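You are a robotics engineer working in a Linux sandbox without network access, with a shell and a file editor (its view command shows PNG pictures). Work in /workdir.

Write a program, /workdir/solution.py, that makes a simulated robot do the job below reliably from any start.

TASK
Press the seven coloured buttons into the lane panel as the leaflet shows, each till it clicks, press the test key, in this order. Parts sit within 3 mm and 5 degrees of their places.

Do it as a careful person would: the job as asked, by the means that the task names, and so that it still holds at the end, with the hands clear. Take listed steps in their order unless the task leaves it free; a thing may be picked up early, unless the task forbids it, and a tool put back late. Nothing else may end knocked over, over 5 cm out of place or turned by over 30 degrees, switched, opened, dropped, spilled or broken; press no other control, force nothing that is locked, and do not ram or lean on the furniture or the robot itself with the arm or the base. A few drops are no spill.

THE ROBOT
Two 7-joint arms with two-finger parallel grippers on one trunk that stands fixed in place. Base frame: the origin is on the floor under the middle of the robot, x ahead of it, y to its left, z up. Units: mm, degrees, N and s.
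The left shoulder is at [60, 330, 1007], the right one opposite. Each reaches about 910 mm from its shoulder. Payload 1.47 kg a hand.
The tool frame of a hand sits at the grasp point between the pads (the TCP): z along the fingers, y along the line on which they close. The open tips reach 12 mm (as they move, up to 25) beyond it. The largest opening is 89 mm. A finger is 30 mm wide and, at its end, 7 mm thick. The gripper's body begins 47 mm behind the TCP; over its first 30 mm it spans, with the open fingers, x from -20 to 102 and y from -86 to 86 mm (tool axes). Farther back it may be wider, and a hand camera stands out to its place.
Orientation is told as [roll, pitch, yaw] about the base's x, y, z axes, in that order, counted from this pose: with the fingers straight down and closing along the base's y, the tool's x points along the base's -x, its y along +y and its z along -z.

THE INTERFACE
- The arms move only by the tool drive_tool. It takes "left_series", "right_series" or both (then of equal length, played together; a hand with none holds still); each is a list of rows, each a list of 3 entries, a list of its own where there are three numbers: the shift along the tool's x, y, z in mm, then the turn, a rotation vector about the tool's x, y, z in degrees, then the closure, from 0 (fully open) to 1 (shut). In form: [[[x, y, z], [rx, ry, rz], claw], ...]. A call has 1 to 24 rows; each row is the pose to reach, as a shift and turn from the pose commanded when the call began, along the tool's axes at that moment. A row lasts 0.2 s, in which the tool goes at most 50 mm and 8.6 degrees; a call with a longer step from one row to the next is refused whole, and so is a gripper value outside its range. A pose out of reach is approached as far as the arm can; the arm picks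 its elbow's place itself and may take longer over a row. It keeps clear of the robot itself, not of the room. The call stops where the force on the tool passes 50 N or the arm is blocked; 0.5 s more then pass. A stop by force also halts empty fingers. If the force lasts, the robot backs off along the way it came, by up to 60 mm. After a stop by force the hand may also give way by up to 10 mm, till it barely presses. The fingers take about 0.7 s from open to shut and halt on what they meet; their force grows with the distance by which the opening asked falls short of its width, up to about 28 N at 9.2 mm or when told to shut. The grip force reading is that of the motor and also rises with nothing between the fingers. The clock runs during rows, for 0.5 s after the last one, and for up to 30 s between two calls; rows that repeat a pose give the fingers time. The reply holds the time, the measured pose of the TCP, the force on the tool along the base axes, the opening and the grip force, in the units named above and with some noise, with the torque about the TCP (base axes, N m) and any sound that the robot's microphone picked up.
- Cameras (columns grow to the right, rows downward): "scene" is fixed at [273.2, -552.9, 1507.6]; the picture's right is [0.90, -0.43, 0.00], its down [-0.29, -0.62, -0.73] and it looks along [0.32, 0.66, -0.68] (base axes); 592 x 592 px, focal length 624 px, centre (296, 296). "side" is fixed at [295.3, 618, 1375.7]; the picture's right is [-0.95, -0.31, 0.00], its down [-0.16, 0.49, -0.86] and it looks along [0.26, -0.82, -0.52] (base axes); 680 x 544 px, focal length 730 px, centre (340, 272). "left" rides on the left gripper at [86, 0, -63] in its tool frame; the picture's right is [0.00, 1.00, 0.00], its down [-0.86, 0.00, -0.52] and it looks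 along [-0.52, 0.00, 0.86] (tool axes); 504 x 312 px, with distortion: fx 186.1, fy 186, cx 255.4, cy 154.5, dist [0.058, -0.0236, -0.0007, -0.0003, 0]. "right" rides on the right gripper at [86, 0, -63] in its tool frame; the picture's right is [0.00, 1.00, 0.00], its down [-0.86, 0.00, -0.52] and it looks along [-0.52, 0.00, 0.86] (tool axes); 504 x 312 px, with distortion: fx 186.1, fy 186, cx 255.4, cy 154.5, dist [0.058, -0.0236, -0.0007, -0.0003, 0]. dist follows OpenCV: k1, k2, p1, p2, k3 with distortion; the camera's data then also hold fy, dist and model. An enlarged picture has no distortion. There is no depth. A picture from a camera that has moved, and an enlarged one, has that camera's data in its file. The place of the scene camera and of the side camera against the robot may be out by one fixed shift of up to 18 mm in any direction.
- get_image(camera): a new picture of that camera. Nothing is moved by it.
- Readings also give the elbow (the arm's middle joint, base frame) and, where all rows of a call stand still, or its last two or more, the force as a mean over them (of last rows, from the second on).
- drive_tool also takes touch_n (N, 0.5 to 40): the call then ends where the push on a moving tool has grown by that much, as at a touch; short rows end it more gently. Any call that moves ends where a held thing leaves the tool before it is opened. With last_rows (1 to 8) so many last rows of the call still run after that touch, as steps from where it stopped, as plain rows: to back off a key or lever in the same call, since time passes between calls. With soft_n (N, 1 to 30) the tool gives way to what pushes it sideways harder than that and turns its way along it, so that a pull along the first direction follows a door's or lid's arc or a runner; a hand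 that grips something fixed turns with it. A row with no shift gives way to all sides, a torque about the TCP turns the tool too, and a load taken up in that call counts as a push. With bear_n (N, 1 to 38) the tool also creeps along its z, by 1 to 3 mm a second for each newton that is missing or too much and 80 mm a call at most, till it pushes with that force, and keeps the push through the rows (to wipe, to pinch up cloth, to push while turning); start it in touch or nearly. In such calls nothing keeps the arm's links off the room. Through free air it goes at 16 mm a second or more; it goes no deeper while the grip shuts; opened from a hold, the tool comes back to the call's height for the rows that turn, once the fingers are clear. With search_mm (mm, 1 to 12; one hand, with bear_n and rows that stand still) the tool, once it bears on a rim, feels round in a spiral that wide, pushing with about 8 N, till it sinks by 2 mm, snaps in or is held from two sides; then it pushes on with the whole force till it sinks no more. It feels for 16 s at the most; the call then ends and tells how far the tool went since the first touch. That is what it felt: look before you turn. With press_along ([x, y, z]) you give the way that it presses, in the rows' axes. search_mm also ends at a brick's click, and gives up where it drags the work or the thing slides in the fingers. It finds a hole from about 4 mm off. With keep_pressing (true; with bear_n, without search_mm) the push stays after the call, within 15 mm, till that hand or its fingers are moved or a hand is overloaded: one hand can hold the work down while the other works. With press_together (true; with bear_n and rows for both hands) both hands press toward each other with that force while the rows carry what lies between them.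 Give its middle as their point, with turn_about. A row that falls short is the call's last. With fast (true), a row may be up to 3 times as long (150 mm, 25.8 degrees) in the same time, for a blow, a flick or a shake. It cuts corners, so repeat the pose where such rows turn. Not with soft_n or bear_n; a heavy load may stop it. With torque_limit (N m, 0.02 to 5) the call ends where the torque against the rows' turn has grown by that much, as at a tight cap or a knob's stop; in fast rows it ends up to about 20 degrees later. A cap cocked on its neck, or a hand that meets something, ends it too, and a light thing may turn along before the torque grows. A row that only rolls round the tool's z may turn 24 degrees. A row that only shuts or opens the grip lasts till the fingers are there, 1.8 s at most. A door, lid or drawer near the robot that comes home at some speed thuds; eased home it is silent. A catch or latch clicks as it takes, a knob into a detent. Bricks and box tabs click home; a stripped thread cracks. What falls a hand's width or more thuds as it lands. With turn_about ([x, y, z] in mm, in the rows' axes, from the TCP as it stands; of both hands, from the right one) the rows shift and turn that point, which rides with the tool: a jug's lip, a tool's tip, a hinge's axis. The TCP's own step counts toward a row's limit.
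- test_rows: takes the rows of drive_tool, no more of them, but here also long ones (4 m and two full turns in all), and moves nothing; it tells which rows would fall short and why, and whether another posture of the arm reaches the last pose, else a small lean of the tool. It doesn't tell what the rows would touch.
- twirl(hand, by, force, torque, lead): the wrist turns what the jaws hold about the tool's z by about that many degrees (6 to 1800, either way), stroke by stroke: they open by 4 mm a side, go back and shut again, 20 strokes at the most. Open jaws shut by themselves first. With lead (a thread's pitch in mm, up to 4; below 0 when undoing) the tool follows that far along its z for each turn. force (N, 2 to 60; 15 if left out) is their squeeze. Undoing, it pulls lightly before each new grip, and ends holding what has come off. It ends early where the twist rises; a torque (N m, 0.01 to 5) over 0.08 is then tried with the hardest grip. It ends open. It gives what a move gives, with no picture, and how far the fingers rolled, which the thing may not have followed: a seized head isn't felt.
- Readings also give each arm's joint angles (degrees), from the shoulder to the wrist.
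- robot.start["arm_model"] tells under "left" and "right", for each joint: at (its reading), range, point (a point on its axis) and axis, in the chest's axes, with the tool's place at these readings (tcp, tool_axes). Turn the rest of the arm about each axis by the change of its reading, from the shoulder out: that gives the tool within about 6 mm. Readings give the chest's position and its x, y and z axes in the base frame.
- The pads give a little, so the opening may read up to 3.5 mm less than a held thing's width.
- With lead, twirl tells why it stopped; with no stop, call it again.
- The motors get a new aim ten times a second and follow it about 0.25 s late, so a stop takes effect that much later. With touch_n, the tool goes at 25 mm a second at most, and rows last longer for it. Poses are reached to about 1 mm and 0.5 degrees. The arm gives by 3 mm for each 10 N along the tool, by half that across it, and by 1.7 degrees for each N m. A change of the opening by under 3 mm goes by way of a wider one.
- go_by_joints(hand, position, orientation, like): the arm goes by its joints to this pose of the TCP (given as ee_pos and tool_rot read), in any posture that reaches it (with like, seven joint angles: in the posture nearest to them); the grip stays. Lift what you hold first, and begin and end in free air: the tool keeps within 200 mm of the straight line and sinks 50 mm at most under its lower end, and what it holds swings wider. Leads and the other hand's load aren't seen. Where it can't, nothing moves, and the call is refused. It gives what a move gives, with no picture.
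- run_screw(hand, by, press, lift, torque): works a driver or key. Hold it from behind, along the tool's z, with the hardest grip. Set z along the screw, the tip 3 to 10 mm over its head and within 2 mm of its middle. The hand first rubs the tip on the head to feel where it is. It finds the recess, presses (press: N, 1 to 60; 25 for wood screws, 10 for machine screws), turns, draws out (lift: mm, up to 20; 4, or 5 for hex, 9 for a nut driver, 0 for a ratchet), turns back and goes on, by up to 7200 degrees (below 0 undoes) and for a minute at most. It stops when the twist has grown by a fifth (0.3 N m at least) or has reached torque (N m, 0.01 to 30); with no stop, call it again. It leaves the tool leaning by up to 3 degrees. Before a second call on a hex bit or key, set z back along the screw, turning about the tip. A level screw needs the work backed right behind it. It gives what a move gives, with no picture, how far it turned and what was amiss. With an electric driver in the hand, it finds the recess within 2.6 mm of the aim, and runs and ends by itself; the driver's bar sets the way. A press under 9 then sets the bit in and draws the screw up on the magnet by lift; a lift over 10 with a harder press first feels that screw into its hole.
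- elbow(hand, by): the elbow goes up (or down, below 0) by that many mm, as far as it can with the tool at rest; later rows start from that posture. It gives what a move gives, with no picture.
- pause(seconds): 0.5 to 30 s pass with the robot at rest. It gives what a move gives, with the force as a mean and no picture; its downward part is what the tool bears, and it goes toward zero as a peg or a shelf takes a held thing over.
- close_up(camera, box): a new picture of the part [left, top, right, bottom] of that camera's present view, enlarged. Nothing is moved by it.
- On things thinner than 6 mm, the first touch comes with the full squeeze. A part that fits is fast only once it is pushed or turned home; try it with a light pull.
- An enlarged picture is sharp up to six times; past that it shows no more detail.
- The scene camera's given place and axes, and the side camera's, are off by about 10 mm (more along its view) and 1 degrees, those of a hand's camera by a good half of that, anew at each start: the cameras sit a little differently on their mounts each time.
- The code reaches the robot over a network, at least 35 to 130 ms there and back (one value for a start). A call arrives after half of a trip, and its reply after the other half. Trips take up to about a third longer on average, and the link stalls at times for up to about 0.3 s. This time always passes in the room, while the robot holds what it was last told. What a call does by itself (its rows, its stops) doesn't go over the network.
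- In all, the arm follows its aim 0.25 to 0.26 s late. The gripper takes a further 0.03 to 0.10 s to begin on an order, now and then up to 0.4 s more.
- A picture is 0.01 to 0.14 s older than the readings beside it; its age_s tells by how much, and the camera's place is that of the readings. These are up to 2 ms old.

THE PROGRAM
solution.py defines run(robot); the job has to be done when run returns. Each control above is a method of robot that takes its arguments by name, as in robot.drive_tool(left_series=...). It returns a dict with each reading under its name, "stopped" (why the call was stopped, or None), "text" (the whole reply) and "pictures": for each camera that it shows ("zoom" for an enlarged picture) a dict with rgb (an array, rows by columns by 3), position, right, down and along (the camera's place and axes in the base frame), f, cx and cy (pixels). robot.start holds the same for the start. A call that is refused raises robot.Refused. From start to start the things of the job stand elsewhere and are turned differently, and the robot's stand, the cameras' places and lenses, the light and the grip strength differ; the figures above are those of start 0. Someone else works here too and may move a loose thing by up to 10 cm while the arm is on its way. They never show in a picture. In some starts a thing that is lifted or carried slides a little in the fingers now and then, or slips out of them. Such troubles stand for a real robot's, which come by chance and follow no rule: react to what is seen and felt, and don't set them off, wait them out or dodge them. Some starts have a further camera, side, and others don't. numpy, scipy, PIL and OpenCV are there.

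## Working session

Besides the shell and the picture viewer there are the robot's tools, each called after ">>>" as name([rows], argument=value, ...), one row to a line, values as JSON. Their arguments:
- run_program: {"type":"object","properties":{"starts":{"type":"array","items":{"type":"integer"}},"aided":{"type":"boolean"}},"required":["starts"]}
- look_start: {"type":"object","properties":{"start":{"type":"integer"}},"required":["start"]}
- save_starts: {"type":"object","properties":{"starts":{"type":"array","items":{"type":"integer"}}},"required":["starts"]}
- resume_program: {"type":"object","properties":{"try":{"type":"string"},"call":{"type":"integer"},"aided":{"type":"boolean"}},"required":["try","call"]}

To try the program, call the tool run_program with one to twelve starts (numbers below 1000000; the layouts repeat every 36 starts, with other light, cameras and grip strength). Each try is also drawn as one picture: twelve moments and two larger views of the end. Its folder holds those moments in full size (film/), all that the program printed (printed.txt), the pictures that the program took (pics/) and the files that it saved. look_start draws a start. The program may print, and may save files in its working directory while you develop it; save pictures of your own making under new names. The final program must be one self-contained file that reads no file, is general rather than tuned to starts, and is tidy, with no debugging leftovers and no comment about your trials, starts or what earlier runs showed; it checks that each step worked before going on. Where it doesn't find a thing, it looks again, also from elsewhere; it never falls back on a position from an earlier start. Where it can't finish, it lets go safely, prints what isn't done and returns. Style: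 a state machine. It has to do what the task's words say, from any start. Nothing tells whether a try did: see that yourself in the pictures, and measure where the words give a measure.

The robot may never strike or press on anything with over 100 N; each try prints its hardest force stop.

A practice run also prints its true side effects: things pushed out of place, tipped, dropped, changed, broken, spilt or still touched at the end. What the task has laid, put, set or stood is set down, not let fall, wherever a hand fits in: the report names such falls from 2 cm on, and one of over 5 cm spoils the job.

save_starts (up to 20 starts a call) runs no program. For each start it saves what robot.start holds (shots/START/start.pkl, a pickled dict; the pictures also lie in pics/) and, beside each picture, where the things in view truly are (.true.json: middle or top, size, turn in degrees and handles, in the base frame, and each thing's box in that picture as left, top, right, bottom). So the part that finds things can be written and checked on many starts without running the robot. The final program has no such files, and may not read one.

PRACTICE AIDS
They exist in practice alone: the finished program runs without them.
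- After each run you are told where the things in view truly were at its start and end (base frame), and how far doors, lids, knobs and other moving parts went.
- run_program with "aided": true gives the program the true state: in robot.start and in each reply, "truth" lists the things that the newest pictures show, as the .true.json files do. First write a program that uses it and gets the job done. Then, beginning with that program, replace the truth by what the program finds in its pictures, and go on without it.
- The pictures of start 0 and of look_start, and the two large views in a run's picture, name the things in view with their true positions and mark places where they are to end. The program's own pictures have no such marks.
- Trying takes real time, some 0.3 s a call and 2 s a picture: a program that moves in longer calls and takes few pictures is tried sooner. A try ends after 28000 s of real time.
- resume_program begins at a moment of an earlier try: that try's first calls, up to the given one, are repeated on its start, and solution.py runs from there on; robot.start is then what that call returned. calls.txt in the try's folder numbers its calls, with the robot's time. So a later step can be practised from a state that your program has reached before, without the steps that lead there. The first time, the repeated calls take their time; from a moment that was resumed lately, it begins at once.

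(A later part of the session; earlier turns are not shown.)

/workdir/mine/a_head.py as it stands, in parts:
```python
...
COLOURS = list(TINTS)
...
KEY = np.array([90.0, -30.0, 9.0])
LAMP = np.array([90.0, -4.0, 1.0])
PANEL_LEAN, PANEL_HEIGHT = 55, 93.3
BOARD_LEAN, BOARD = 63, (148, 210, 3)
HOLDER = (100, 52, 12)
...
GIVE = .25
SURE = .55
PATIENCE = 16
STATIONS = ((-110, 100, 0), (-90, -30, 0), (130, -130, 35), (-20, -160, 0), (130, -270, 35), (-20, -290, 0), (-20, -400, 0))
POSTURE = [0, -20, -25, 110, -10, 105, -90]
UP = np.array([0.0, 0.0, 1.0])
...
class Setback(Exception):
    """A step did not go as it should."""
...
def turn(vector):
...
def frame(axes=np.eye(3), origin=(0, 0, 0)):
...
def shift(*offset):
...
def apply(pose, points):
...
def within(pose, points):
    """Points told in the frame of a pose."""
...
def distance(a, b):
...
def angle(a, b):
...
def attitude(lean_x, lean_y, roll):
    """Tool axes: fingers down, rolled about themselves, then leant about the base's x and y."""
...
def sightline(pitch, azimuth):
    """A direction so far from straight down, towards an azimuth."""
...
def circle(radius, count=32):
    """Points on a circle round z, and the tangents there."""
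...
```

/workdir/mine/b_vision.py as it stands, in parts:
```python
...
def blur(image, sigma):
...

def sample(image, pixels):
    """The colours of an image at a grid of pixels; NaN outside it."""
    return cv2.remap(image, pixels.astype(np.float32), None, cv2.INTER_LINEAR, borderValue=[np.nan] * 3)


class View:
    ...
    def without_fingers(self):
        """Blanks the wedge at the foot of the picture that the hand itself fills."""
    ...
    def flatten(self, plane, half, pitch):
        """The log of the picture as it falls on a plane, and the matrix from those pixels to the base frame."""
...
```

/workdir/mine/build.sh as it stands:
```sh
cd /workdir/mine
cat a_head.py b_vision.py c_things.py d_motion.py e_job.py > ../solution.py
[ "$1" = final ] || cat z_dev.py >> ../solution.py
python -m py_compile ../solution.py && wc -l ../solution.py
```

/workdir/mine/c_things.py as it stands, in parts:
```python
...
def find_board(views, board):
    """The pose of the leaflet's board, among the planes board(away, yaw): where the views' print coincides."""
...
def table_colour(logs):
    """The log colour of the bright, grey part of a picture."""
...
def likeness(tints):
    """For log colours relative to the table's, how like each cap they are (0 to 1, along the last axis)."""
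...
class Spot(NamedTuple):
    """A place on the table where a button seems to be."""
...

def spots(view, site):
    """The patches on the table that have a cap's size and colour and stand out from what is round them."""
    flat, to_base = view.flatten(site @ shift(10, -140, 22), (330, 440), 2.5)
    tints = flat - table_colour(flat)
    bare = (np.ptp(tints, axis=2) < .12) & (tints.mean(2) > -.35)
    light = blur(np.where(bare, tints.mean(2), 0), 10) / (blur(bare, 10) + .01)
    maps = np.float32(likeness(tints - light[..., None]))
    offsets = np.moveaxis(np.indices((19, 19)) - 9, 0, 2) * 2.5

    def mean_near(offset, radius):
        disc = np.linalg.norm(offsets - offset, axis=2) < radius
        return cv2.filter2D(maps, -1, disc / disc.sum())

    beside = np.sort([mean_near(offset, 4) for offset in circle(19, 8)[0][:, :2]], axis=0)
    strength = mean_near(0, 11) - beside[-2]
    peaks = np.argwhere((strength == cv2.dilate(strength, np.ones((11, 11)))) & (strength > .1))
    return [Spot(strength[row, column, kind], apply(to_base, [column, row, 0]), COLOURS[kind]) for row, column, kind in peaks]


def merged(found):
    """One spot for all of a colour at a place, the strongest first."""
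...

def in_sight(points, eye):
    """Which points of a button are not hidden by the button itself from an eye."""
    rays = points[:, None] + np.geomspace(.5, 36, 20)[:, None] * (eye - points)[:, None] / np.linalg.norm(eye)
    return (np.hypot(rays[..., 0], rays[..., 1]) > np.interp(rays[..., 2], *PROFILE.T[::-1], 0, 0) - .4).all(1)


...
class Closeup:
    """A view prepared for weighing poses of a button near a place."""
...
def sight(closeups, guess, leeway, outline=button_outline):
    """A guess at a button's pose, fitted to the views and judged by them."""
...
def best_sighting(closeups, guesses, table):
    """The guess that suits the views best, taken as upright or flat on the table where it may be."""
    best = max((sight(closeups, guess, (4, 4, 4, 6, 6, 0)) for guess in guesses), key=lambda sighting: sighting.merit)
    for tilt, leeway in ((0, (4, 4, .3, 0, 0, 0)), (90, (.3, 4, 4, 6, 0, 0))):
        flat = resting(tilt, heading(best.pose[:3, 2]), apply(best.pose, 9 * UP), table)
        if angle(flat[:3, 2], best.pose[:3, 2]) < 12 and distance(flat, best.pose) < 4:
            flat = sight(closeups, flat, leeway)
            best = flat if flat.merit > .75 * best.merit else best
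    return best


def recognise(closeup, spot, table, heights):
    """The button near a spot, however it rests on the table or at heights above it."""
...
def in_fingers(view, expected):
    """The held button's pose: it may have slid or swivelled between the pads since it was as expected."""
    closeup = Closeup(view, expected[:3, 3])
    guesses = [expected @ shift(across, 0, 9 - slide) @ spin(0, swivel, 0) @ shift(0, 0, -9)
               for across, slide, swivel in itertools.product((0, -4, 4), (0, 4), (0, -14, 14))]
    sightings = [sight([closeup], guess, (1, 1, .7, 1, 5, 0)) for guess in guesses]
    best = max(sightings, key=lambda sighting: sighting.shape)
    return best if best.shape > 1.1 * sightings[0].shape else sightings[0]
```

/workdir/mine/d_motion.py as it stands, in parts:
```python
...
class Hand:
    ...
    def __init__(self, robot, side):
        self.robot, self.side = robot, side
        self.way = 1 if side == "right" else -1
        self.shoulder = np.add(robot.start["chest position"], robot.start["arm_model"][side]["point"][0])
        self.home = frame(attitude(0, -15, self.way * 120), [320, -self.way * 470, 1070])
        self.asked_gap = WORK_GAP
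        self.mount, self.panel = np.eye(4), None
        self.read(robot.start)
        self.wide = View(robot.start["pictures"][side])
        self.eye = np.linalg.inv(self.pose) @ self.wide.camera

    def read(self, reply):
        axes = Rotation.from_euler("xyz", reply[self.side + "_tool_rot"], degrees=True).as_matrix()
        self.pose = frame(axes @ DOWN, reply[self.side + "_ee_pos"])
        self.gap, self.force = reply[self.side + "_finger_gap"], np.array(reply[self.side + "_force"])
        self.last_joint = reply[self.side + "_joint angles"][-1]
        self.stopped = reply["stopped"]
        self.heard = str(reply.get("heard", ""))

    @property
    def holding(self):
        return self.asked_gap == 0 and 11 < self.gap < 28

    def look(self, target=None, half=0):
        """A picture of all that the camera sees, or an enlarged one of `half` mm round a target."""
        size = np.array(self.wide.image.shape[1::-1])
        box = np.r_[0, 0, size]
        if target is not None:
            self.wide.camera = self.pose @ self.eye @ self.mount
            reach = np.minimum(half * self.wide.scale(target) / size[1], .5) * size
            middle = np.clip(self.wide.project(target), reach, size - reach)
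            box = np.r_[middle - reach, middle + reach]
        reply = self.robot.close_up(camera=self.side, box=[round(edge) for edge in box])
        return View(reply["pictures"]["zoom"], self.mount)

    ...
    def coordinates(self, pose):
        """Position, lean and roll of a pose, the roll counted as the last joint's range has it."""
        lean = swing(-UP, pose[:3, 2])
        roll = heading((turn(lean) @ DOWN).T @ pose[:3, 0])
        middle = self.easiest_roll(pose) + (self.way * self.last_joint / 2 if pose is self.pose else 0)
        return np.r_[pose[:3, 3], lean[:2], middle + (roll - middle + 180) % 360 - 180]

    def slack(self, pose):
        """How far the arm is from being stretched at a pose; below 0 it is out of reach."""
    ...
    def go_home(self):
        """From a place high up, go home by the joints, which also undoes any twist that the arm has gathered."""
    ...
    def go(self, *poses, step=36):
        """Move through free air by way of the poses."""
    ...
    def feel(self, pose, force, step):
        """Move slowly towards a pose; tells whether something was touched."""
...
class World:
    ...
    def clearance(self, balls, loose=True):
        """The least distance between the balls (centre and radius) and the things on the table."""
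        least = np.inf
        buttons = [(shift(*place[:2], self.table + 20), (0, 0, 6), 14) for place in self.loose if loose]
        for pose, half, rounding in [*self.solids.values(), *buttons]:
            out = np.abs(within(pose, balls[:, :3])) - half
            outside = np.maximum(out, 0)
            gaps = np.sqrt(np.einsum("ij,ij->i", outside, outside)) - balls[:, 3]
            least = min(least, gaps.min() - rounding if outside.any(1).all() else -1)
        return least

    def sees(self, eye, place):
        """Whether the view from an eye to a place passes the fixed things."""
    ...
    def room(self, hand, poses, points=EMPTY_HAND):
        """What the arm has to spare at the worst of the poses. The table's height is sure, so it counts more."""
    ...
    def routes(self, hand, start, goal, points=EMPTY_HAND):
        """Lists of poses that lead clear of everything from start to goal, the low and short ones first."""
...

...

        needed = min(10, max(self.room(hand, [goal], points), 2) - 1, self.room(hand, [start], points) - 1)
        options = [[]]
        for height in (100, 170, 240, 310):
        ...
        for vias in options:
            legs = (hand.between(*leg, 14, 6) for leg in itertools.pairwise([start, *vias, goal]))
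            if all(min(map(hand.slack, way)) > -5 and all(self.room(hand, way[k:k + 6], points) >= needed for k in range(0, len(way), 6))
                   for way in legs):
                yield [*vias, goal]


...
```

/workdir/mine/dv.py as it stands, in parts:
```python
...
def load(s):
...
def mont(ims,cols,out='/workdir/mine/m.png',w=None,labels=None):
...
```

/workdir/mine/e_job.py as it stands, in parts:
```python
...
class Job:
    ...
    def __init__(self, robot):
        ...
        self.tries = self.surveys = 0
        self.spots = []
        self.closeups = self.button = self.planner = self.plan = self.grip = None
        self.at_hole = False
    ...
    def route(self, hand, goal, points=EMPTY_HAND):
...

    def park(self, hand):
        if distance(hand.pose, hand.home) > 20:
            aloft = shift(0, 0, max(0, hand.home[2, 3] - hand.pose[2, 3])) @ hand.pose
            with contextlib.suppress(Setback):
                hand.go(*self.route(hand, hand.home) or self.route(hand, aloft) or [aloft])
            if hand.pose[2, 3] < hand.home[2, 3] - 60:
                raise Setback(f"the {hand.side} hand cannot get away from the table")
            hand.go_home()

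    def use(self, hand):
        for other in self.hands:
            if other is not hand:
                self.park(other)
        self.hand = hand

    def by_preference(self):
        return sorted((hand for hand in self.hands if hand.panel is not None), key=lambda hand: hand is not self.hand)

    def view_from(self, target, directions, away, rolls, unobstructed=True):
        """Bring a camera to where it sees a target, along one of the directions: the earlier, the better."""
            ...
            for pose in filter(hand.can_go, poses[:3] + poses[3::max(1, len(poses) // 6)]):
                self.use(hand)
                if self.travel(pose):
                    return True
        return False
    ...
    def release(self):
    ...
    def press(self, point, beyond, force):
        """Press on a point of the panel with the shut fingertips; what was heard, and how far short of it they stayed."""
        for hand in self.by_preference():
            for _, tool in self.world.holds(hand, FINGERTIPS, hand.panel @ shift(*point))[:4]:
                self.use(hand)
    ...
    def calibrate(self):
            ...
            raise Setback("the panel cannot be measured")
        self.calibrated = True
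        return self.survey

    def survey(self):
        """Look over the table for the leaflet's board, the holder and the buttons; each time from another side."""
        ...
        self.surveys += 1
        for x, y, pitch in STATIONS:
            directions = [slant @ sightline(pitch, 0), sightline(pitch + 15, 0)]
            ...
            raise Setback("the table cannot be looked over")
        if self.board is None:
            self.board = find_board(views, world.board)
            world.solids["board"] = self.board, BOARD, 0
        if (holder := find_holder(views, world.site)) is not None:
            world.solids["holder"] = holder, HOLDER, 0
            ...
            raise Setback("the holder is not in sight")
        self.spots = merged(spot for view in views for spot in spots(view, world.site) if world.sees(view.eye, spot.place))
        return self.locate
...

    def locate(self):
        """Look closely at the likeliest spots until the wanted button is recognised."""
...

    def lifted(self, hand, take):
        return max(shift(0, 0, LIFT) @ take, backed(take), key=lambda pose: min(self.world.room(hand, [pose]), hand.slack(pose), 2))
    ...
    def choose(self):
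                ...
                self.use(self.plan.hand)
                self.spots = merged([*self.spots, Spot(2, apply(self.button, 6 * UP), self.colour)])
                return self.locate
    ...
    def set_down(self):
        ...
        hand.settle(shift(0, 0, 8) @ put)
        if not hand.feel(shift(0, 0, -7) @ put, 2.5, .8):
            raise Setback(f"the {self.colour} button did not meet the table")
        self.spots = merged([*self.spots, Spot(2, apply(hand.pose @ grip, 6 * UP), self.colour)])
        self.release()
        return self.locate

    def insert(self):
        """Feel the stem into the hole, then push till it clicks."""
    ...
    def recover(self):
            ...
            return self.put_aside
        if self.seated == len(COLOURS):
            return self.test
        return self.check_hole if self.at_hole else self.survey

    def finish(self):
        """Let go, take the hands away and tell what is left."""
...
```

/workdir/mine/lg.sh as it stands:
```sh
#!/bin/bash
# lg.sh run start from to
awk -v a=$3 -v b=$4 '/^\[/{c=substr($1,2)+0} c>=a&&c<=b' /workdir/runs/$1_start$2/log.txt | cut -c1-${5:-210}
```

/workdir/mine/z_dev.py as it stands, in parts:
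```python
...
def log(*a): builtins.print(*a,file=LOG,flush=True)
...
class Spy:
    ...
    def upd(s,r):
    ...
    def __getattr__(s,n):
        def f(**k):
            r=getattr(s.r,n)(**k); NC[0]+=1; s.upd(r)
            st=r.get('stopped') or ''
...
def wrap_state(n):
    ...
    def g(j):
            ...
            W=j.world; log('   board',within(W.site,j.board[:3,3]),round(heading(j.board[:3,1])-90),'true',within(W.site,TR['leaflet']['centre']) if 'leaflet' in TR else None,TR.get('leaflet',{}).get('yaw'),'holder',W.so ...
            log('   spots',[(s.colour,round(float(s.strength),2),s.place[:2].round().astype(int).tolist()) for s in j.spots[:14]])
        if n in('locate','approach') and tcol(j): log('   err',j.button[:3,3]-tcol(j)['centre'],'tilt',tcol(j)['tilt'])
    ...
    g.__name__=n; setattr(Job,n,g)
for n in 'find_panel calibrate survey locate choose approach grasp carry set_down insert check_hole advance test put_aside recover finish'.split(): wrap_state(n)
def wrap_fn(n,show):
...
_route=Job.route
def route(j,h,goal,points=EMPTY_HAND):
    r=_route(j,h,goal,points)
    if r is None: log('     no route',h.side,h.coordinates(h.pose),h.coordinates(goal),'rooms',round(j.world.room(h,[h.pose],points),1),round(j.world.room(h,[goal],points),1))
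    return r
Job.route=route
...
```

```bash
cd /workdir/mine; grep -n "tilt 1[5-8]" /workdir/runs/013_start58/log.txt | head; ./lg.sh 013 58 60 330 170 | grep -v "tests failed\|board\|feel" | head -70; python - <<'E'
from lib import *
D=[d for d in load(58) if d['tag'] in('locate','set_down','approach')][:15]
mont([d['pic']['rgb'] for d in D],5,w=320,labels=[f"{d['call']} {d['tag']}" for d in D])
E
```

```text
15:     best_sighting red 0.88 [530.8 138.2 758.1] tilt 151 167
17:   err [-0.2  1.2 -0.9] tilt 151
23:     best_sighting red 0.87 [530.6 138.3 758.2] tilt 151 168
24:   err [-0.4  1.3 -0.8] tilt 151
66:     best_sighting None 0.85 [448.3 304.4 756.1] tilt 179 -97
77:     best_sighting None 0.8 [448.1 303.2 758.1] tilt 179 55
87:     best_sighting None 0.8 [448.3 304.2 756.1] tilt 179 -99
96:     best_sighting black 0.79 [447.3 304.3 754.4] tilt 173 -45
106:     best_sighting black 0.8 [446.9 303.3 754.2] tilt 171 -8
116:     best_sighting None 0.81 [448.1 303.2 757.5] tilt 179 -45
[77 94s] locate red right tries 0
     best_sighting black 0.2 [590.  -21.3 750.7] tilt 76 101
     best_sighting black 0.42 [300.9 269.9 735.8] tilt 127 180
     best_sighting red 0.88 [530.8 138.2 758.1] tilt 151 167
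   err [-0.2  1.2 -0.9] tilt 151
   cpu 9
[90 127s] choose red right tries 1
   plan right follow 2 cost 16 take [545.5 133.9 785.6  30.6  20.9 289.6] put [382.3 276.6 773.7  25.5 -25.5 135. ] grip [12.1  0.  29.1]
   cpu 10
[91 127s] approach red right tries 1
     best_sighting red 0.87 [530.6 138.3 758.2] tilt 151 168
   err [-0.4  1.3 -0.8] tilt 151
[95 147s] grasp red right tries 1
   gap 15.4 grip [12.4  0.  28.3]
[103 159s] carry red right tries 1
[106 167s] set_down red right tries 1
     in_fingers 0.74 [13.  -1.2 27.5] exp [12.4  0.  28.3] true [12.4 -0.2 27.1] swivel 1.6
[114 180s] locate red right tries 1
     best_sighting red 0.83 [393.7 285.6 751.9] tilt 90 49
   err [-1.3  0.6 -0.1] tilt 90
[118 183s] choose red right tries 2
   plan left follow 1 cost -15 take [ 401.8  295.   771.9  -22.7   19.6 -229.2] put [ 386.9  301.1  770.3   -0.   -60.  -180. ] grip [-0.8  0.  23.5]
[122 195s] locate red left tries 2
     best_sighting red 0.84 [394.7 285.7 752. ] tilt 90 49
   err [-0.3  0.7  0. ] tilt 90
[131 200s] choose red left tries 3
   plan left follow 1 cost -15 take [ 402.9  295.   772.   -22.5   19.9 -228.5] put [ 386.9  301.1  770.3   -0.   -60.  -180. ] grip [-0.8  0.  23.5]
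[132 200s] approach red left tries 3
     best_sighting red 0.8 [394.2 285.9 751.5] tilt 90 50
   err [-0.8  0.9 -0.5] tilt 90
[135 208s] grasp red left tries 3
   gap 23.6 grip [ 0.3  0.  23.3]
[144 222s] carry red left tries 3
[146 227s] set_down red left tries 3
     in_fingers 0.95 [-0.4 -0.5 29.6] exp [ 0.3  0.  23.3] true [-1.5 -0.4 23.8] swivel 20.6
[154 241s] locate red left tries 3
     best_sighting None 0.3 [430.9 297.4 756.8] tilt 123 119
     best_sighting green 0.15 [ 427.3 -119.8  761.1] tilt 13 86
     best_sighting black 0.22 [ 642.2 -102.2  739.6] tilt 97 -79
!! locate: the red button is not in sight
[169 256s] recover red left tries 5
[171 261s] survey red left tries 5
   spots [('orange', 1.14, [603, 122]), ('yellow', 1.13, [329, 81]), ('black', 1.04, [334, 150]), ('white', 1.04, [640, -22]), ('green', 0.99, [403, -49]), ('blue', 0.92,
   cpu 9
[200 288s] locate red left tries 5
     best_sighting None 0.85 [448.3 304.4 756.1] tilt 179 -97
     best_sighting None 0.33 [310.1  64.5 752. ] tilt 90 -171
     best_sighting black 0.2 [ 566.8 -102.7  739.9] tilt 100 -79
!! locate: the red button is not in sight
[217 312s] recover red left tries 7
[219 316s] survey red left tries 7
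   spots [('white', 1.11, [636, -19]), ('blue', 1.04, [649, 123]), ('yellow', 1.02, [327, 83]), ('green', 1.01, [403, -49]), ('orange', 1.0, [600, 126]), ('black', 0.91, 
   cpu 9
[247 342s] locate red left tries 7
     best_sighting None 0.8 [448.1 303.2 758.1] tilt 179 55
     best_sighting white 0.17 [299.2 -30.7 758.8] tilt 10 -177
     best_sighting white 0.22 [801.3 336.2 760.5] tilt 6 57
!! locate: the red button is not in sight
[259 370s] recover red left tries 9
[262 377s] survey red left tries 9
   spots [('white', 1.09, [636, -24]), ('yellow', 1.07, [329, 82]), ('orange', 1.04, [599, 122]), ('black', 1.0, [334, 150]), ('green', 0.99, [402, -51]), ('blue', 0.96, 
   cpu 10
[290 402s] locate red left tries 9
     best_sighting None 0.8 [448.3 304.2 756.1] tilt 179 -99
     best_sighting black 0.19 [286.  -11.3 755.4] tilt 92 -100
     best_sighting black 0.16 [285.4 183.8 750.4] tilt 90 -101
!! locate: the red button is not in sight
[302 426s] recover red left tries 11
[304 430s] survey red left tries 11
   spots [('white', 1.12, [634, -22]), ('blue', 1.05, [650, 121]), ('orange', 0.97, [598, 123]), ('green', 0.93, [402, -48]), ('black', 0.91, [332, 151]), ('yellow', 0.91
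```

View /workdir/mine/m.png

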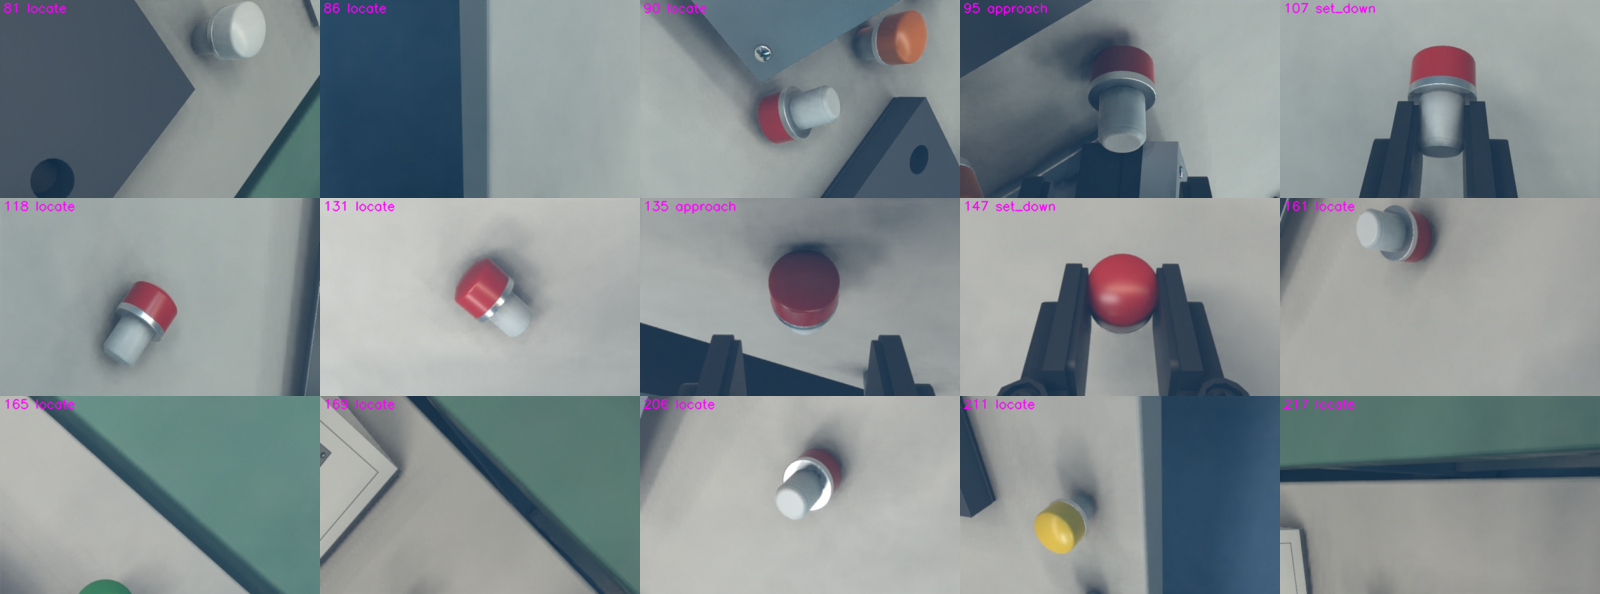

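```bash
cd /workdir/mine; cp -r . /tmp/mine_bak_013 2>/dev/null; python - <<'E'
import re
def sub(f,a,b,n=1):
    s=open(f).read(); assert a in s,(f,a); open(f,'w').write(s.replace(a,b) if n==0 else s.replace(a,b,n))
def between(f,a,b,new):
    s=open(f).read(); i=s.index(a); j=s.index(b,i) if b else len(s); open(f,'w').write(s[:i]+new+s[j:])
# ---- head
sub('a_head.py','POSTURE = [0, -20, -25, 110, -10, 105, -90]','POSTURE = [0, 5, 0, 90, 0, 90, -90]')
sub('a_head.py','LAMP = np.array([90.0, -4.0, 1.0])\n','')
sub('a_head.py','SURE = .55\n','SURE, LIKELY = .55, .2\n')
# ---- spots
between('c_things.py','def spots(view, site):','def in_sight(','''def cap_strengths(view, plane):
    """For each place on a plane and each colour, how much more it shows there than round about; NaN out of view."""
    flat, to_base = view.flatten(plane, (330, 440), 2.5)
    tints = flat - table_colour(flat)
    bare = (np.ptp(tints, axis=2) < .12) & (tints.mean(2) > -.35)
    light = blur(np.where(bare, tints.mean(2), 0), 10) / (blur(bare, 10) + .01)
    maps = blur(likeness(tints - light[..., None]), .8)
    beside = np.array([np.roll(maps, offset, (0, 1)) for offset in np.rint(circle(8, 20)[0][:, :2]).astype(int)])
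    corner, line = np.sort(beside, axis=0)[-5], np.minimum(beside[:10], beside[10:]).max(0)
    strengths = cv2.filter2D(maps, -1, disc(4) / disc(4).sum()) - np.maximum(corner, line)
    strengths[cv2.dilate(np.uint8(np.isnan(flat[..., 0])), disc(8)) > 0] = np.nan
    return strengths, to_base


def spots(views, plane, sees):
    """The patches that have a cap's size and colour in the views that show their place."""
    maps, (to_base, *_) = zip(*(cap_strengths(view, plane) for view in views))
    known = np.fmax(maps, 0)
    near = [cv2.dilate(strengths, disc(4)) for strengths in known]
    total = blur(known.sum(0), 2)
    found = []
    for row, column, kind in np.argwhere((total == cv2.dilate(total, disc(6))) & (total > .08)):
        place = apply(to_base, [column, row, 0])
        votes = [best[row, column, kind] for view, strengths, best in zip(views, maps, near)
                 if np.isfinite(strengths[row, column, kind]) and sees(view.eye, place)]
        found.append(Spot(sum(votes) / (len(votes) + .5) - .1 * (COLOURS[kind] == "black"), place, COLOURS[kind]))
    return [spot for spot in found if spot.strength > .05]


''')
sub('b_vision.py','def sample(image','''def disc(radius):
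    return cv2.getStructuringElement(cv2.MORPH_ELLIPSE, (2 * radius + 1,) * 2)


def sample(image''')
sub('c_things.py','best.pose[:3, 2]) < 12 and','best.pose[:3, 2]) < 20 and')
sub('c_things.py','''    closeup = Closeup(view, expected[:3, 3])
    guesses =''','''    closeup = Closeup(view, expected[:3, 3])
    if angle(view.eye - expected[:3, 3], expected[:3, 2]) < 28:
        return sight([closeup], expected, (.7, .7, .2, .3, .5, 0))
    guesses =''')
sub('c_things.py','''it may have slid or swivelled between the pads since it was as expected."""''','''it may have slid or swivelled between the pads, which a view from its end does not show."""''')
# ---- motion
sub('d_motion.py','frame(attitude(0, -15, self.way * 120), [320, -self.way * 470, 1070])','frame(attitude(0, 0, self.way * 120), [500, -self.way * 540, 1060])')
sub('d_motion.py','self.last_joint = reply[self.side + "_joint angles"][-1]','self.joints = reply[self.side + "_joint angles"]')
sub('d_motion.py','self.way * self.last_joint / 2','self.way * self.joints[6] / 2')
sub('d_motion.py','''    def look(self, target''','''    @property
    def twisted(self):
        """Whether shoulder or wrist has turned over, which leaves the arm near the ends of its joints."""
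        return abs(self.joints[2]) > 75 or abs(self.joints[4]) > 120

    def look(self, target''')
sub('d_motion.py','''            gaps = np.sqrt(np.einsum("ij,ij->i", outside, outside)) - balls[:, 3]
            least = min(least, gaps.min() - rounding if outside.any(1).all() else -1)
''','''            depth = np.minimum(functools.reduce(np.maximum, out.T), 0)
            least = min(least, (np.sqrt(np.einsum("ij,ij->i", outside, outside)) + depth - balls[:, 3]).min() - rounding)
''')
between('d_motion.py','        needed = min(10, max(','        options = [[]]','''        def needed(pose, end, room):
            way = pose[:3, 3] - end[:3, 3]
            return min(12, max(room, 1) + np.linalg.norm(way * [.08, .08, .015]), room + np.linalg.norm(way) / 3)

        def clear(pose):
            return hand.slack(pose) > -5 and self.room(hand, [pose], points) >= min(needed(pose, *end) for end in ends)

        ends = (start, self.room(hand, [start], points) - 1), (goal, max(self.room(hand, [goal], points) - 1, 1))
''')
between('d_motion.py','            legs = (hand.between(*leg, 14, 6)','                yield [*vias, goal]','''            way = [pose for leg in itertools.pairwise([start, *vias, goal]) for pose in hand.between(*leg, 14, 6)]
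            if all(map(clear, way[::4] + way[2::4] + way[1::2])):
''')
# ---- job
between('e_job.py','    def park(self, hand):','    def use(self','''    def park(self, hand):
        if distance(hand.pose, hand.home) < 20 and not hand.twisted:
            return
        if hand.pose[2, 3] < hand.home[2, 3] + 50 or hand.twisted:
            aloft = shift(0, 0, max(0, hand.home[2, 3] - hand.pose[2, 3])) @ hand.pose
            with contextlib.suppress(Setback):
                hand.go(*self.route(hand, hand.home) or self.route(hand, aloft) or [aloft])
        if hand.pose[2, 3] < hand.home[2, 3] - 20:
            raise Setback(f"the {hand.side} hand cannot get away from the table")
        with contextlib.suppress(self.robot.Refused):
            hand.go_home()

    def untwist(self):
        if self.hand.twisted:
            self.park(self.hand)

''')
sub('e_job.py','''how far short of it they stayed."""
''','''how far short of it they stayed."""
        self.untwist()
''')
sub('e_job.py','''                self.use(hand)
                if seen :=''','''                self.use(hand)
                self.park(hand)
                if seen :=''')
between('e_job.py','    def survey(self):','        for x, y, pitch in STATIONS','''    def measure_board(self):
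        world, views = self.world, []
        self.untwist()
        for y in (60, -30, -120, -210):
            if any(self.view_from(apply(world.site, [230, y, 140]), [sightline(62, 0)], 420, [roll], False) for roll in (15, 45, 90)):
                views.append(self.hand.look().without_fingers())
        if len(views) < 2:
            raise Setback("the leaflet's board cannot be looked at")
        self.board = find_board(views, world.board)
        world.solids["board"] = self.board, BOARD, 0
        return self.survey

    def survey(self):
        """Look over the table for the holder and the buttons; each time from another side."""
        world, views = self.world, []
        slant = turn(((0, 0, 0), (0, -20, 0), (22, 0, 0), (-22, 0, 0))[self.surveys % 4])
        self.surveys += 1
        self.untwist()
''')
sub('e_job.py','''        self.calibrated = True
        return self.survey''','''        self.calibrated = True
        return self.measure_board''')
sub('e_job.py','''        if self.board is None:
            self.board = find_board(views, world.board)
            world.solids["board"] = self.board, BOARD, 0
''','')
sub('e_job.py','self.spots = merged(spot for view in views for spot in spots(view, world.site) if world.sees(view.eye, spot.place))','self.spots = spots(views, world.site @ shift(10, -140, 22), world.sees)')
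between('e_job.py','    def locate(self):','    def lifted(','''    def note(self, place, colour=None):
        """Replace the spots near a place by what is known to be there."""
        self.spots = [spot for spot in self.spots if np.linalg.norm((spot.place - place)[:2]) > 18] + [Spot(1, place, colour)] * bool(colour)
        self.world.loose = [spot.place for spot in self.spots if spot.strength > LIKELY]

    def promise(self, spot):
        """How much a spot is worth a look. A button on its head shows little but its ring, which looks white."""
        rivals = [other.strength for other in self.spots if other.colour == spot.colour]
        spare = spot.strength < max(rivals) or spot.colour in COLOURS[:self.seated]
        weight = 1 if spot.colour == self.colour else spare * (.8 if spot.colour == "white" else .5)
        return spot.strength * weight / (1 + sum(np.linalg.norm(spot.place - place) < 18 for place in self.looked_in_vain))

    def locate(self):
        """Look closely at the likeliest spots till the wanted button is seen, or one that stands on its head."""
        world = self.world
        self.tries += 1
        for spot in sorted(filter(self.promise, self.spots), key=self.promise, reverse=True)[:4]:
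            self.untwist()
            directions = [sightline(pitch, azimuth + 45 * self.surveys) for pitch in (35, 20) for azimuth in range(-90, 270, 45)]
            if self.view_from(spot.place, directions, 175, range(45, 316, 45)):
                closeup = Closeup(self.hand.look(spot.place, 45), spot.place)
                on_holder = (np.abs(within(world.solids["holder"][0], spot.place)) < np.add(HOLDER, 15)).all()
                button = recognise(closeup, spot, world.table, (0, 6, 2 * HOLDER[2]) if on_holder else (0,))
                self.note(spot.place)
                if button.support > SURE and (button.colour == self.colour or angle(button.pose[:3, 2], UP) > 140):
                    self.note(button.pose[:3, 3])
                    self.closeups, self.button = [closeup], button.pose
                    return self.choose
                if button.support > SURE:
                    self.note(apply(button.pose, 6 * UP), button.colour or spot.colour)
            self.looked_in_vain.append(spot.place)
        raise Setback(f"the {self.colour} button is not in sight")

''')
sub('e_job.py','        self.spots = []\n','        self.spots, self.looked_in_vain = [], []\n')
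sub('e_job.py','self.spots = merged([*self.spots, Spot(2, apply(self.button, 6 * UP), self.colour)])','self.note(apply(self.button, 6 * UP), self.colour)')
between('e_job.py','        if not hand.feel(shift(0, 0, -7) @ put','        self.release()\n        return self.locate','''        hand.feel(shift(0, 0, -7) @ put, 2.5, .8)
        if hand.pose[2, 3] > put[2, 3] + 3:
            hand.feel(shift(0, 0, -7) @ put, 6, .8)
        if hand.pose[2, 3] > put[2, 3] + 12 or not hand.stopped:
            raise Setback(f"the {self.colour} button did not meet the table")
        self.note(apply(hand.pose @ grip, 6 * UP), self.colour)
''')
sub('e_job.py','''        if self.seated == len(COLOURS):
            return self.test
''','''        if self.seated == len(COLOURS):
            return self.test
        if self.board is None:
            return self.measure_board
''')
sub('z_dev.py',"'find_panel calibrate survey","'find_panel calibrate measure_board survey")
sub('z_dev.py',"for s in j.spots[:14]]","for s in sorted(j.spots,key=lambda s:-s.strength)[:11]]")
sub('z_dev.py',"            r=getattr(s.r,n)(**k); NC[0]+=1; s.upd(r)","            try: r=getattr(s.r,n)(**k)\n            except s.Refused as e: log('     call',NC[0],n,'REFUSED',str(e)[:150]); raise\n            NC[0]+=1; s.upd(r)")
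sub('z_dev.py',"    r=_route(j,h,goal,points)\n","    r=_route(j,h,goal,points)\n    JL.append((NC[0],'fail',h.side,'route',[[h.coordinates(p) for p in r or []]]))\n")
E
sh build.sh; grep -n "merged" ../solution.py
```

```text
1370 ../solution.py
```

>>> run_program(starts=[83,94,76,77,79,80,75,86], aided=true)

```text
start 83: the program ran to its end; ended at 1133 s after 500 calls; force stops 0; side effects: none; picture: runs/014_start83/film.png
truly, at the start (base frame, mm): red lane button middle [414.0, 51.0, 758.0], turned -165.0 degrees; white lane button middle [632.0, -50.0, 758.0], turned -71.0 degrees; green lane button middle [760.0, -43.0, 758.0], turned -25.0 degrees; yellow lane button middle [350.0, -156.0, 758.0], turned -23.0 degrees; blue lane button middle [564.0, 47.0, 758.0], turned 171.0 degrees; black lane button middle [402.0, 112.0, 758.0], turned -7.0 degrees; orange lane button middle [641.0, 5.0, 758.0], turned -130.0 degrees; test key middle [542.0, 110.0, 811.0], slid to -0.0 (shut 0.0, open 3.0); divider plate middle [506.0, 470.0, 792.0], turned 0.0 degrees; button holder middle [496.0, -70.0, 752.0], turned -90.0 degrees; divider plate middle [506.0, 506.0, 792.0], turned 0.0 degrees
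truly, at the end (base frame, mm): red lane button middle [414.0, 51.0, 758.0], turned -165.0 degrees; white lane button middle [632.0, -50.0, 758.0], turned -71.0 degrees; green lane button middle [760.0, -43.0, 758.0], turned -25.0 degrees; yellow lane button middle [350.0, -156.0, 758.0], turned -23.0 degrees; blue lane button middle [564.0, 47.0, 758.0], turned 171.0 degrees; black lane button middle [402.0, 112.0, 758.0], turned -7.0 degrees; orange lane button middle [641.0, 5.0, 758.0], turned -130.0 degrees; test key middle [542.0, 110.0, 811.0], slid to -0.0 (shut 0.0, open 3.0); divider plate middle [506.0, 542.0, 792.0], turned 0.0 degrees; divider plate middle [506.0, 506.0, 792.0], turned 0.0 degrees; divider plate middle [506.0, 578.0, 792.0], turned 0.0 degrees; divider plate middle [506.0, 470.0, 792.0], turned 0.0 degrees; fork hood middle [536.0, -490.0, 768.0], turned -90.0 degrees; plate holder middle [506.0, 525.0, 758.0], turned -90.0 degrees; new tine middle [658.0, -630.0, 748.0], turned -91.0 degrees; scrap tray middle [606.0, -375.0, 755.0], turned -90.0 degrees
truly, parts that move: test key slides from 0 (shut) to 3 (open) mm: -0 at the start, -0 to -0 on the way, -0 at the end
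Not done: the red button, the white button, the green button, the yellow button, the blue button, the black button, the orange button, the test key

start 94: the program ran to its end; ended at 769 s after 579 calls; force stops 0; side effects: none; picture: runs/014_start94/film.png
truly, at the start (base frame, mm): red lane button middle [531.0, 137.0, 759.0], turned -71.0 degrees; white lane button middle [630.0, -20.0, 758.0], turned 167.0 degrees; green lane button middle [404.0, -51.0, 758.0], turned -115.0 degrees; yellow lane button middle [332.0, 78.0, 758.0], turned -27.0 degrees; blue lane button middle [646.0, 120.0, 758.0], turned 60.0 degrees; black lane button middle [334.0, 145.0, 758.0], turned -89.0 degrees; orange lane button middle [595.0, 121.0, 758.0], turned -147.0 degrees; test key middle [542.0, 210.0, 811.0], slid to -0.0 (shut 0.0, open 3.0); button holder middle [496.0, 30.0, 752.0], turned -90.0 degrees
truly, at the end (base frame, mm): red lane button middle [579.0, 390.0, 858.0], turned 171.0 degrees; white lane button middle [579.0, 330.0, 858.0], turned 157.0 degrees; green lane button middle [579.0, 270.0, 858.0], turned -78.0 degrees; yellow lane button middle [579.0, 210.0, 858.0], turned -41.0 degrees; blue lane button middle [545.0, 390.0, 809.0], turned 120.0 degrees; black lane button middle [545.0, 330.0, 809.0], turned -90.0 degrees; orange lane button middle [545.0, 270.0, 809.0], turned -88.0 degrees; test key middle [542.0, 210.0, 811.0], slid to -0.0 (shut 0.0, open 3.0); divider plate middle [506.0, 570.0, 792.0], turned 0.0 degrees; divider plate middle [506.0, 606.0, 792.0], turned 0.0 degrees; divider plate middle [506.0, 642.0, 792.0], turned 0.0 degrees; divider plate middle [506.0, 678.0, 792.0], turned 0.0 degrees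; plate holder middle [506.0, 625.0, 758.0], turned -90.0 degrees; fork hood middle [536.0, -390.0, 768.0], turned -90.0 degrees; new tine middle [658.0, -530.0, 748.0], turned -91.0 degrees; new tine middle [710.0, -530.0, 748.0], turned -89.0 degrees
truly, parts that move: test key slides from 0 (shut) to 3 (open) mm: -0 at the start, -0 to 3 on the way, -0 at the end
All seven buttons clicked home and the test key is pressed.

start 76: the program ran to its end; ended at 448 s after 294 calls; force stops 0; side effects: none; picture: runs/014_start76/film.png
truly, at the start (base frame, mm): red lane button middle [405.0, 27.0, 758.0], turned -139.0 degrees; white lane button middle [525.0, -10.0, 758.0], turned -5.0 degrees; green lane button middle [376.0, -37.0, 758.0], turned -68.0 degrees; yellow lane button middle [493.0, 87.0, 758.0], turned -157.0 degrees; blue lane button middle [671.0, -99.0, 758.0], turned -86.0 degrees; black lane button middle [584.0, -221.0, 758.0], turned 29.0 degrees; orange lane button middle [348.0, -134.0, 758.0], turned -94.0 degrees; test key middle [542.0, 60.0, 811.0], slid to -0.0 (shut 0.0, open 3.0); divider plate middle [506.0, 420.0, 792.0], turned 0.0 degrees; button holder middle [496.0, -120.0, 752.0], turned -90.0 degrees; divider plate middle [506.0, 456.0, 792.0], turned 0.0 degrees; divider plate middle [506.0, 492.0, 792.0], turned 0.0 degrees; plate holder middle [506.0, 475.0, 758.0], turned -90.0 degrees; divider plate middle [506.0, 528.0, 792.0], turned 0.0 degrees
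truly, at the end (base frame, mm): red lane button middle [579.0, 240.0, 858.0], turned -124.0 degrees; white lane button middle [579.0, 180.0, 858.0], turned -32.0 degrees; green lane button middle [579.0, 120.0, 858.0], turned -77.0 degrees; yellow lane button middle [579.0, 60.0, 858.0], turned 104.0 degrees; blue lane button middle [545.0, 240.0, 809.0], turned -88.0 degrees; black lane button middle [545.0, 180.0, 809.0], turned 44.0 degrees; orange lane button middle [545.0, 120.0, 809.0], turned -93.0 degrees; test key middle [542.0, 60.0, 811.0], slid to -0.0 (shut 0.0, open 3.0); divider plate middle [506.0, 528.0, 792.0], turned 0.0 degrees; divider plate middle [506.0, 492.0, 792.0], turned 0.0 degrees; divider plate middle [506.0, 456.0, 792.0], turned 0.0 degrees; fork hood middle [536.0, -540.0, 768.0], turned -90.0 degrees; divider plate middle [506.0, 420.0, 792.0], turned 0.0 degrees; plate holder middle [506.0, 475.0, 758.0], turned -90.0 degrees; square pot middle [516.0, 720.0, 785.0], turned -90.0 degrees; scrap tray middle [606.0, -425.0, 755.0], turned -90.0 degrees
truly, parts that move: test key slides from 0 (shut) to 3 (open) mm: -0 at the start, -0 to 3 on the way, -0 at the end
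All seven buttons clicked home and the test key is pressed.

start 77: the program ran to its end; ended at 474 s after 308 calls; force stops 0; side effects: none; picture: runs/014_start77/film.png
truly, at the start (base frame, mm): red lane button middle [485.0, -273.0, 758.0], turned -21.0 degrees; white lane button middle [601.0, -178.0, 763.0], turned -2.0 degrees; green lane button middle [499.0, -18.0, 758.0], turned -16.0 degrees; yellow lane button middle [473.0, -82.0, 758.0], turned -95.0 degrees; blue lane button middle [354.0, -159.0, 758.0], turned 5.0 degrees; black lane button middle [352.0, -208.0, 758.0], turned 110.0 degrees; orange lane button middle [641.0, -87.0, 758.0], turned -169.0 degrees; test key middle [542.0, 10.0, 811.0], slid to -0.0 (shut 0.0, open 3.0); button holder middle [492.0, -175.0, 752.0], turned -93.0 degrees; divider plate middle [506.0, 370.0, 792.0], turned 0.0 degrees; divider plate middle [506.0, 406.0, 792.0], turned 0.0 degrees
truly, at the end (base frame, mm): red lane button middle [579.0, 190.0, 858.0], turned -34.0 degrees; white lane button middle [579.0, 130.0, 858.0], turned 70.0 degrees; green lane button middle [579.0, 70.0, 858.0], turned -99.0 degrees; yellow lane button middle [579.0, 10.0, 858.0], turned -93.0 degrees; blue lane button middle [545.0, 190.0, 809.0], turned 10.0 degrees; black lane button middle [545.0, 130.0, 809.0], turned 102.0 degrees; orange lane button middle [545.0, 70.0, 809.0], turned -92.0 degrees; test key middle [542.0, 10.0, 811.0], slid to -0.0 (shut 0.0, open 3.0); divider plate middle [506.0, 478.0, 792.0], turned 0.0 degrees; divider plate middle [506.0, 442.0, 792.0], turned 0.0 degrees; fork hood middle [536.0, -590.0, 768.0], turned -90.0 degrees; divider plate middle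 [506.0, 406.0, 792.0], turned 0.0 degrees; divider plate middle [506.0, 370.0, 792.0], turned 0.0 degrees; square pot middle [516.0, 670.0, 785.0], turned -90.0 degrees; plate holder middle [506.0, 425.0, 758.0], turned -90.0 degrees; scrap tray middle [606.0, -475.0, 755.0], turned -90.0 degrees
truly, parts that move: test key slides from 0 (shut) to 3 (open) mm: -0 at the start, -0 to 3 on the way, -0 at the end
All seven buttons clicked home and the test key is pressed.

start 79: the program ran to its end; ended at 601 s after 375 calls; force stops 0; side effects: none; picture: runs/014_start79/film.png
truly, at the start (base frame, mm): red lane button middle [380.0, 184.0, 758.0], turned -36.0 degrees; white lane button middle [506.0, 353.0, 758.0], turned -146.0 degrees; green lane button middle [748.0, 291.0, 758.0], turned 11.0 degrees; yellow lane button middle [422.0, 81.0, 758.0], turned 51.0 degrees; blue lane button middle [683.0, 264.0, 758.0], turned -60.0 degrees; black lane button middle [454.0, 347.0, 758.0], turned 54.0 degrees; orange lane button middle [623.0, 86.0, 758.0], turned -131.0 degrees; test key middle [592.0, 360.0, 811.0], slid to -0.0 (shut 0.0, open 3.0); button holder middle [546.0, 180.0, 752.0], turned -90.0 degrees; scrap tray middle [656.0, -125.0, 755.0], turned -90.0 degrees; fork hood middle [586.0, -240.0, 768.0], turned -90.0 degrees
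truly, at the end (base frame, mm): red lane button middle [629.0, 540.0, 858.0], turned -51.0 degrees; white lane button middle [629.0, 480.0, 858.0], turned -131.0 degrees; green lane button middle [629.0, 420.0, 858.0], turned 96.0 degrees; yellow lane button middle [629.0, 360.0, 858.0], turned 65.0 degrees; blue lane button middle [595.0, 540.0, 809.0], turned -24.0 degrees; black lane button middle [595.0, 480.0, 809.0], turned 67.0 degrees; orange lane button middle [595.0, 420.0, 809.0], turned -116.0 degrees; test key middle [592.0, 360.0, 811.0], slid to -0.0 (shut 0.0, open 3.0); divider plate middle [556.0, 720.0, 792.0], turned 0.0 degrees; divider plate middle [556.0, 756.0, 792.0], turned 0.0 degrees; divider plate middle [556.0, 792.0, 792.0], turned 0.0 degrees; worn tine middle [656.0, -672.0, 748.0], turned -1.0 degrees; clamp plate middle [726.0, -550.0, 745.0], turned -90.0 degrees; plate holder middle [556.0, 775.0, 758.0], turned -90.0 degrees; worn tine middle [656.0, -724.0, 748.0], turned 1.0 degrees; divider plate middle [556.0, 828.0, 792.0], turned 0.0 degrees
truly, parts that move: test key slides from 0 (shut) to 3 (open) mm: -0 at the start, -0 to 2.1 on the way, -0 at the end
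All seven buttons clicked home and the test key is pressed.

start 80: the program ran to its end; ended at 712 s after 482 calls; force stops 0; side effects: none; picture: runs/014_start80/film.png
truly, at the start (base frame, mm): red lane button middle [573.0, -166.0, 758.0], turned -89.0 degrees; white lane button middle [504.0, 55.0, 758.0], turned 159.0 degrees; green lane button middle [458.0, 110.0, 758.0], turned -11.0 degrees; yellow lane button middle [712.0, -169.0, 758.0], turned -113.0 degrees; blue lane button middle [741.0, -78.0, 752.0], turned 97.0 degrees; black lane button middle [689.0, 9.0, 758.0], turned 5.0 degrees; orange lane button middle [513.0, 135.0, 758.0], turned 2.0 degrees; test key middle [592.0, 110.0, 811.0], slid to -0.0 (shut 0.0, open 3.0); divider plate middle [556.0, 470.0, 792.0], turned 0.0 degrees; divider plate middle [556.0, 506.0, 792.0], turned 0.0 degrees
truly, at the end (base frame, mm): red lane button middle [629.0, 290.0, 858.0], turned -81.0 degrees; white lane button middle [629.0, 230.0, 858.0], turned 148.0 degrees; green lane button middle [629.0, 170.0, 858.0], turned -18.0 degrees; yellow lane button middle [629.0, 110.0, 858.0], turned -103.0 degrees; blue lane button middle [595.0, 290.0, 809.0], turned 116.0 degrees; black lane button middle [595.0, 230.0, 809.0], turned 75.0 degrees; orange lane button middle [595.0, 170.0, 809.0], turned 4.0 degrees; test key middle [592.0, 110.0, 811.0], slid to -0.0 (shut 0.0, open 3.0); divider plate middle [556.0, 542.0, 792.0], turned 0.0 degrees; divider plate middle [556.0, 506.0, 792.0], turned 0.0 degrees; divider plate middle [556.0, 578.0, 792.0], turned 0.0 degrees; divider plate middle [556.0, 470.0, 792.0], turned 0.0 degrees; fork hood middle [586.0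, -490.0, 768.0], turned -90.0 degrees; plate holder middle [556.0, 525.0, 758.0], turned -90.0 degrees; square pot middle [566.0, 770.0, 785.0], turned -90.0 degrees; scrap tray middle [656.0, -375.0, 755.0], turned -90.0 degrees
truly, parts that move: test key slides from 0 (shut) to 3 (open) mm: -0 at the start, -0 to 3 on the way, -0 at the end
All seven buttons clicked home and the test key is pressed.

start 75: the program ran to its end; ended at 273 s after 238 calls; force stops 0; side effects: lp red is still touched; picture: runs/014_start75/film.png
truly, at the start (base frame, mm): red lane button middle [663.0, -189.0, 752.0], turned -138.0 degrees; white lane button middle [441.0, 73.0, 758.0], turned -32.0 degrees; green lane button middle [494.0, 105.0, 758.0], turned -43.0 degrees; yellow lane button middle [366.0, 61.0, 758.0], turned 80.0 degrees; blue lane button middle [431.0, -178.0, 758.0], turned 147.0 degrees; black lane button middle [623.0, -9.0, 758.0], turned -129.0 degrees; orange lane button middle [367.0, -139.0, 758.0], turned 115.0 degrees; test key middle [542.0, 110.0, 811.0], slid to -0.0 (shut 0.0, open 3.0); button holder middle [496.0, -70.0, 752.0], turned -90.0 degrees
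truly, at the end (base frame, mm): red lane button middle [407.0, 199.0, 897.0], turned 84.0 degrees; white lane button middle [441.0, 73.0, 758.0], turned -32.0 degrees; green lane button middle [494.0, 105.0, 758.0], turned -43.0 degrees; yellow lane button middle [366.0, 61.0, 758.0], turned 80.0 degrees; blue lane button middle [431.0, -178.0, 758.0], turned 147.0 degrees; black lane button middle [623.0, -9.0, 758.0], turned -129.0 degrees; orange lane button middle [367.0, -139.0, 758.0], turned 115.0 degrees; test key middle [542.0, 110.0, 811.0], slid to -0.0 (shut 0.0, open 3.0); fork hood middle [536.0, -490.0, 768.0], turned -90.0 degrees; divider plate middle [506.0, 470.0, 792.0], turned 0.0 degrees; button holder middle [496.0, -70.0, 752.0], turned -90.0 degrees; divider plate middle [506.0, 506.0, 792.0], turned 0.0 degrees; new tine middle [658.0, -630.0, 748.0], turned -91.0 degrees; scrap tray middle [606.0, -375.0, 755.0], turned -90.0 degrees; divider plate middle [506.0, 542.0, 792.0], turned 0.0 degrees; plate holder middle [506.0, 525.0, 758.0], turned -90.0 degrees
truly, parts that move: test key slides from 0 (shut) to 3 (open) mm: -0 at the start, -0 to -0 on the way, -0 at the end
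Not done: the red button, the white button, the green button, the yellow button, the blue button, the black button, the orange button, the test key

start 86: the program ran to its end; ended at 463 s after 307 calls; force stops 0; side effects: none; picture: runs/014_start86/film.png
truly, at the start (base frame, mm): red lane button middle [421.0, -146.0, 764.0], turned 163.0 degrees; white lane button middle [656.0, -142.0, 758.0], turned -158.0 degrees; green lane button middle [355.0, -75.0, 758.0], turned -91.0 degrees; yellow lane button middle [654.0, -198.0, 758.0], turned 83.0 degrees; blue lane button middle [358.0, 49.0, 758.0], turned 100.0 degrees; black lane button middle [518.0, -216.0, 758.0], turned 31.0 degrees; orange lane button middle [493.0, 23.0, 758.0], turned -91.0 degrees; test key middle [542.0, 60.0, 811.0], slid to -0.0 (shut 0.0, open 3.0); button holder middle [496.0, -120.0, 752.0], turned -90.0 degrees
truly, at the end (base frame, mm): red lane button middle [579.0, 240.0, 858.0], turned 156.0 degrees; white lane button middle [579.0, 180.0, 858.0], turned -145.0 degrees; green lane button middle [579.0, 120.0, 858.0], turned -90.0 degrees; yellow lane button middle [579.0, 60.0, 858.0], turned 87.0 degrees; blue lane button middle [545.0, 240.0, 809.0], turned 95.0 degrees; black lane button middle [545.0, 180.0, 809.0], turned 47.0 degrees; orange lane button middle [545.0, 120.0, 809.0], turned 178.0 degrees; test key middle [542.0, 60.0, 811.0], slid to -0.0 (shut 0.0, open 3.0); divider plate middle [506.0, 528.0, 792.0], turned 0.0 degrees; divider plate middle [506.0, 492.0, 792.0], turned 0.0 degrees; divider plate middle [506.0, 456.0, 792.0], turned 0.0 degrees; fork hood middle [536.0, -540.0, 768.0], turned -90.0 degrees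; divider plate middle [506.0, 420.0, 792.0], turned 0.0 degrees; plate holder middle [506.0, 475.0, 758.0], turned -90.0 degrees; square pot middle [516.0, 720.0, 785.0], turned -90.0 degrees; scrap tray middle [606.0, -425.0, 755.0], turned -90.0 degrees
truly, parts that move: test key slides from 0 (shut) to 3 (open) mm: -0 at the start, -0 to 3 on the way, -0 at the end
All seven buttons clicked home and the test key is pressed.
```

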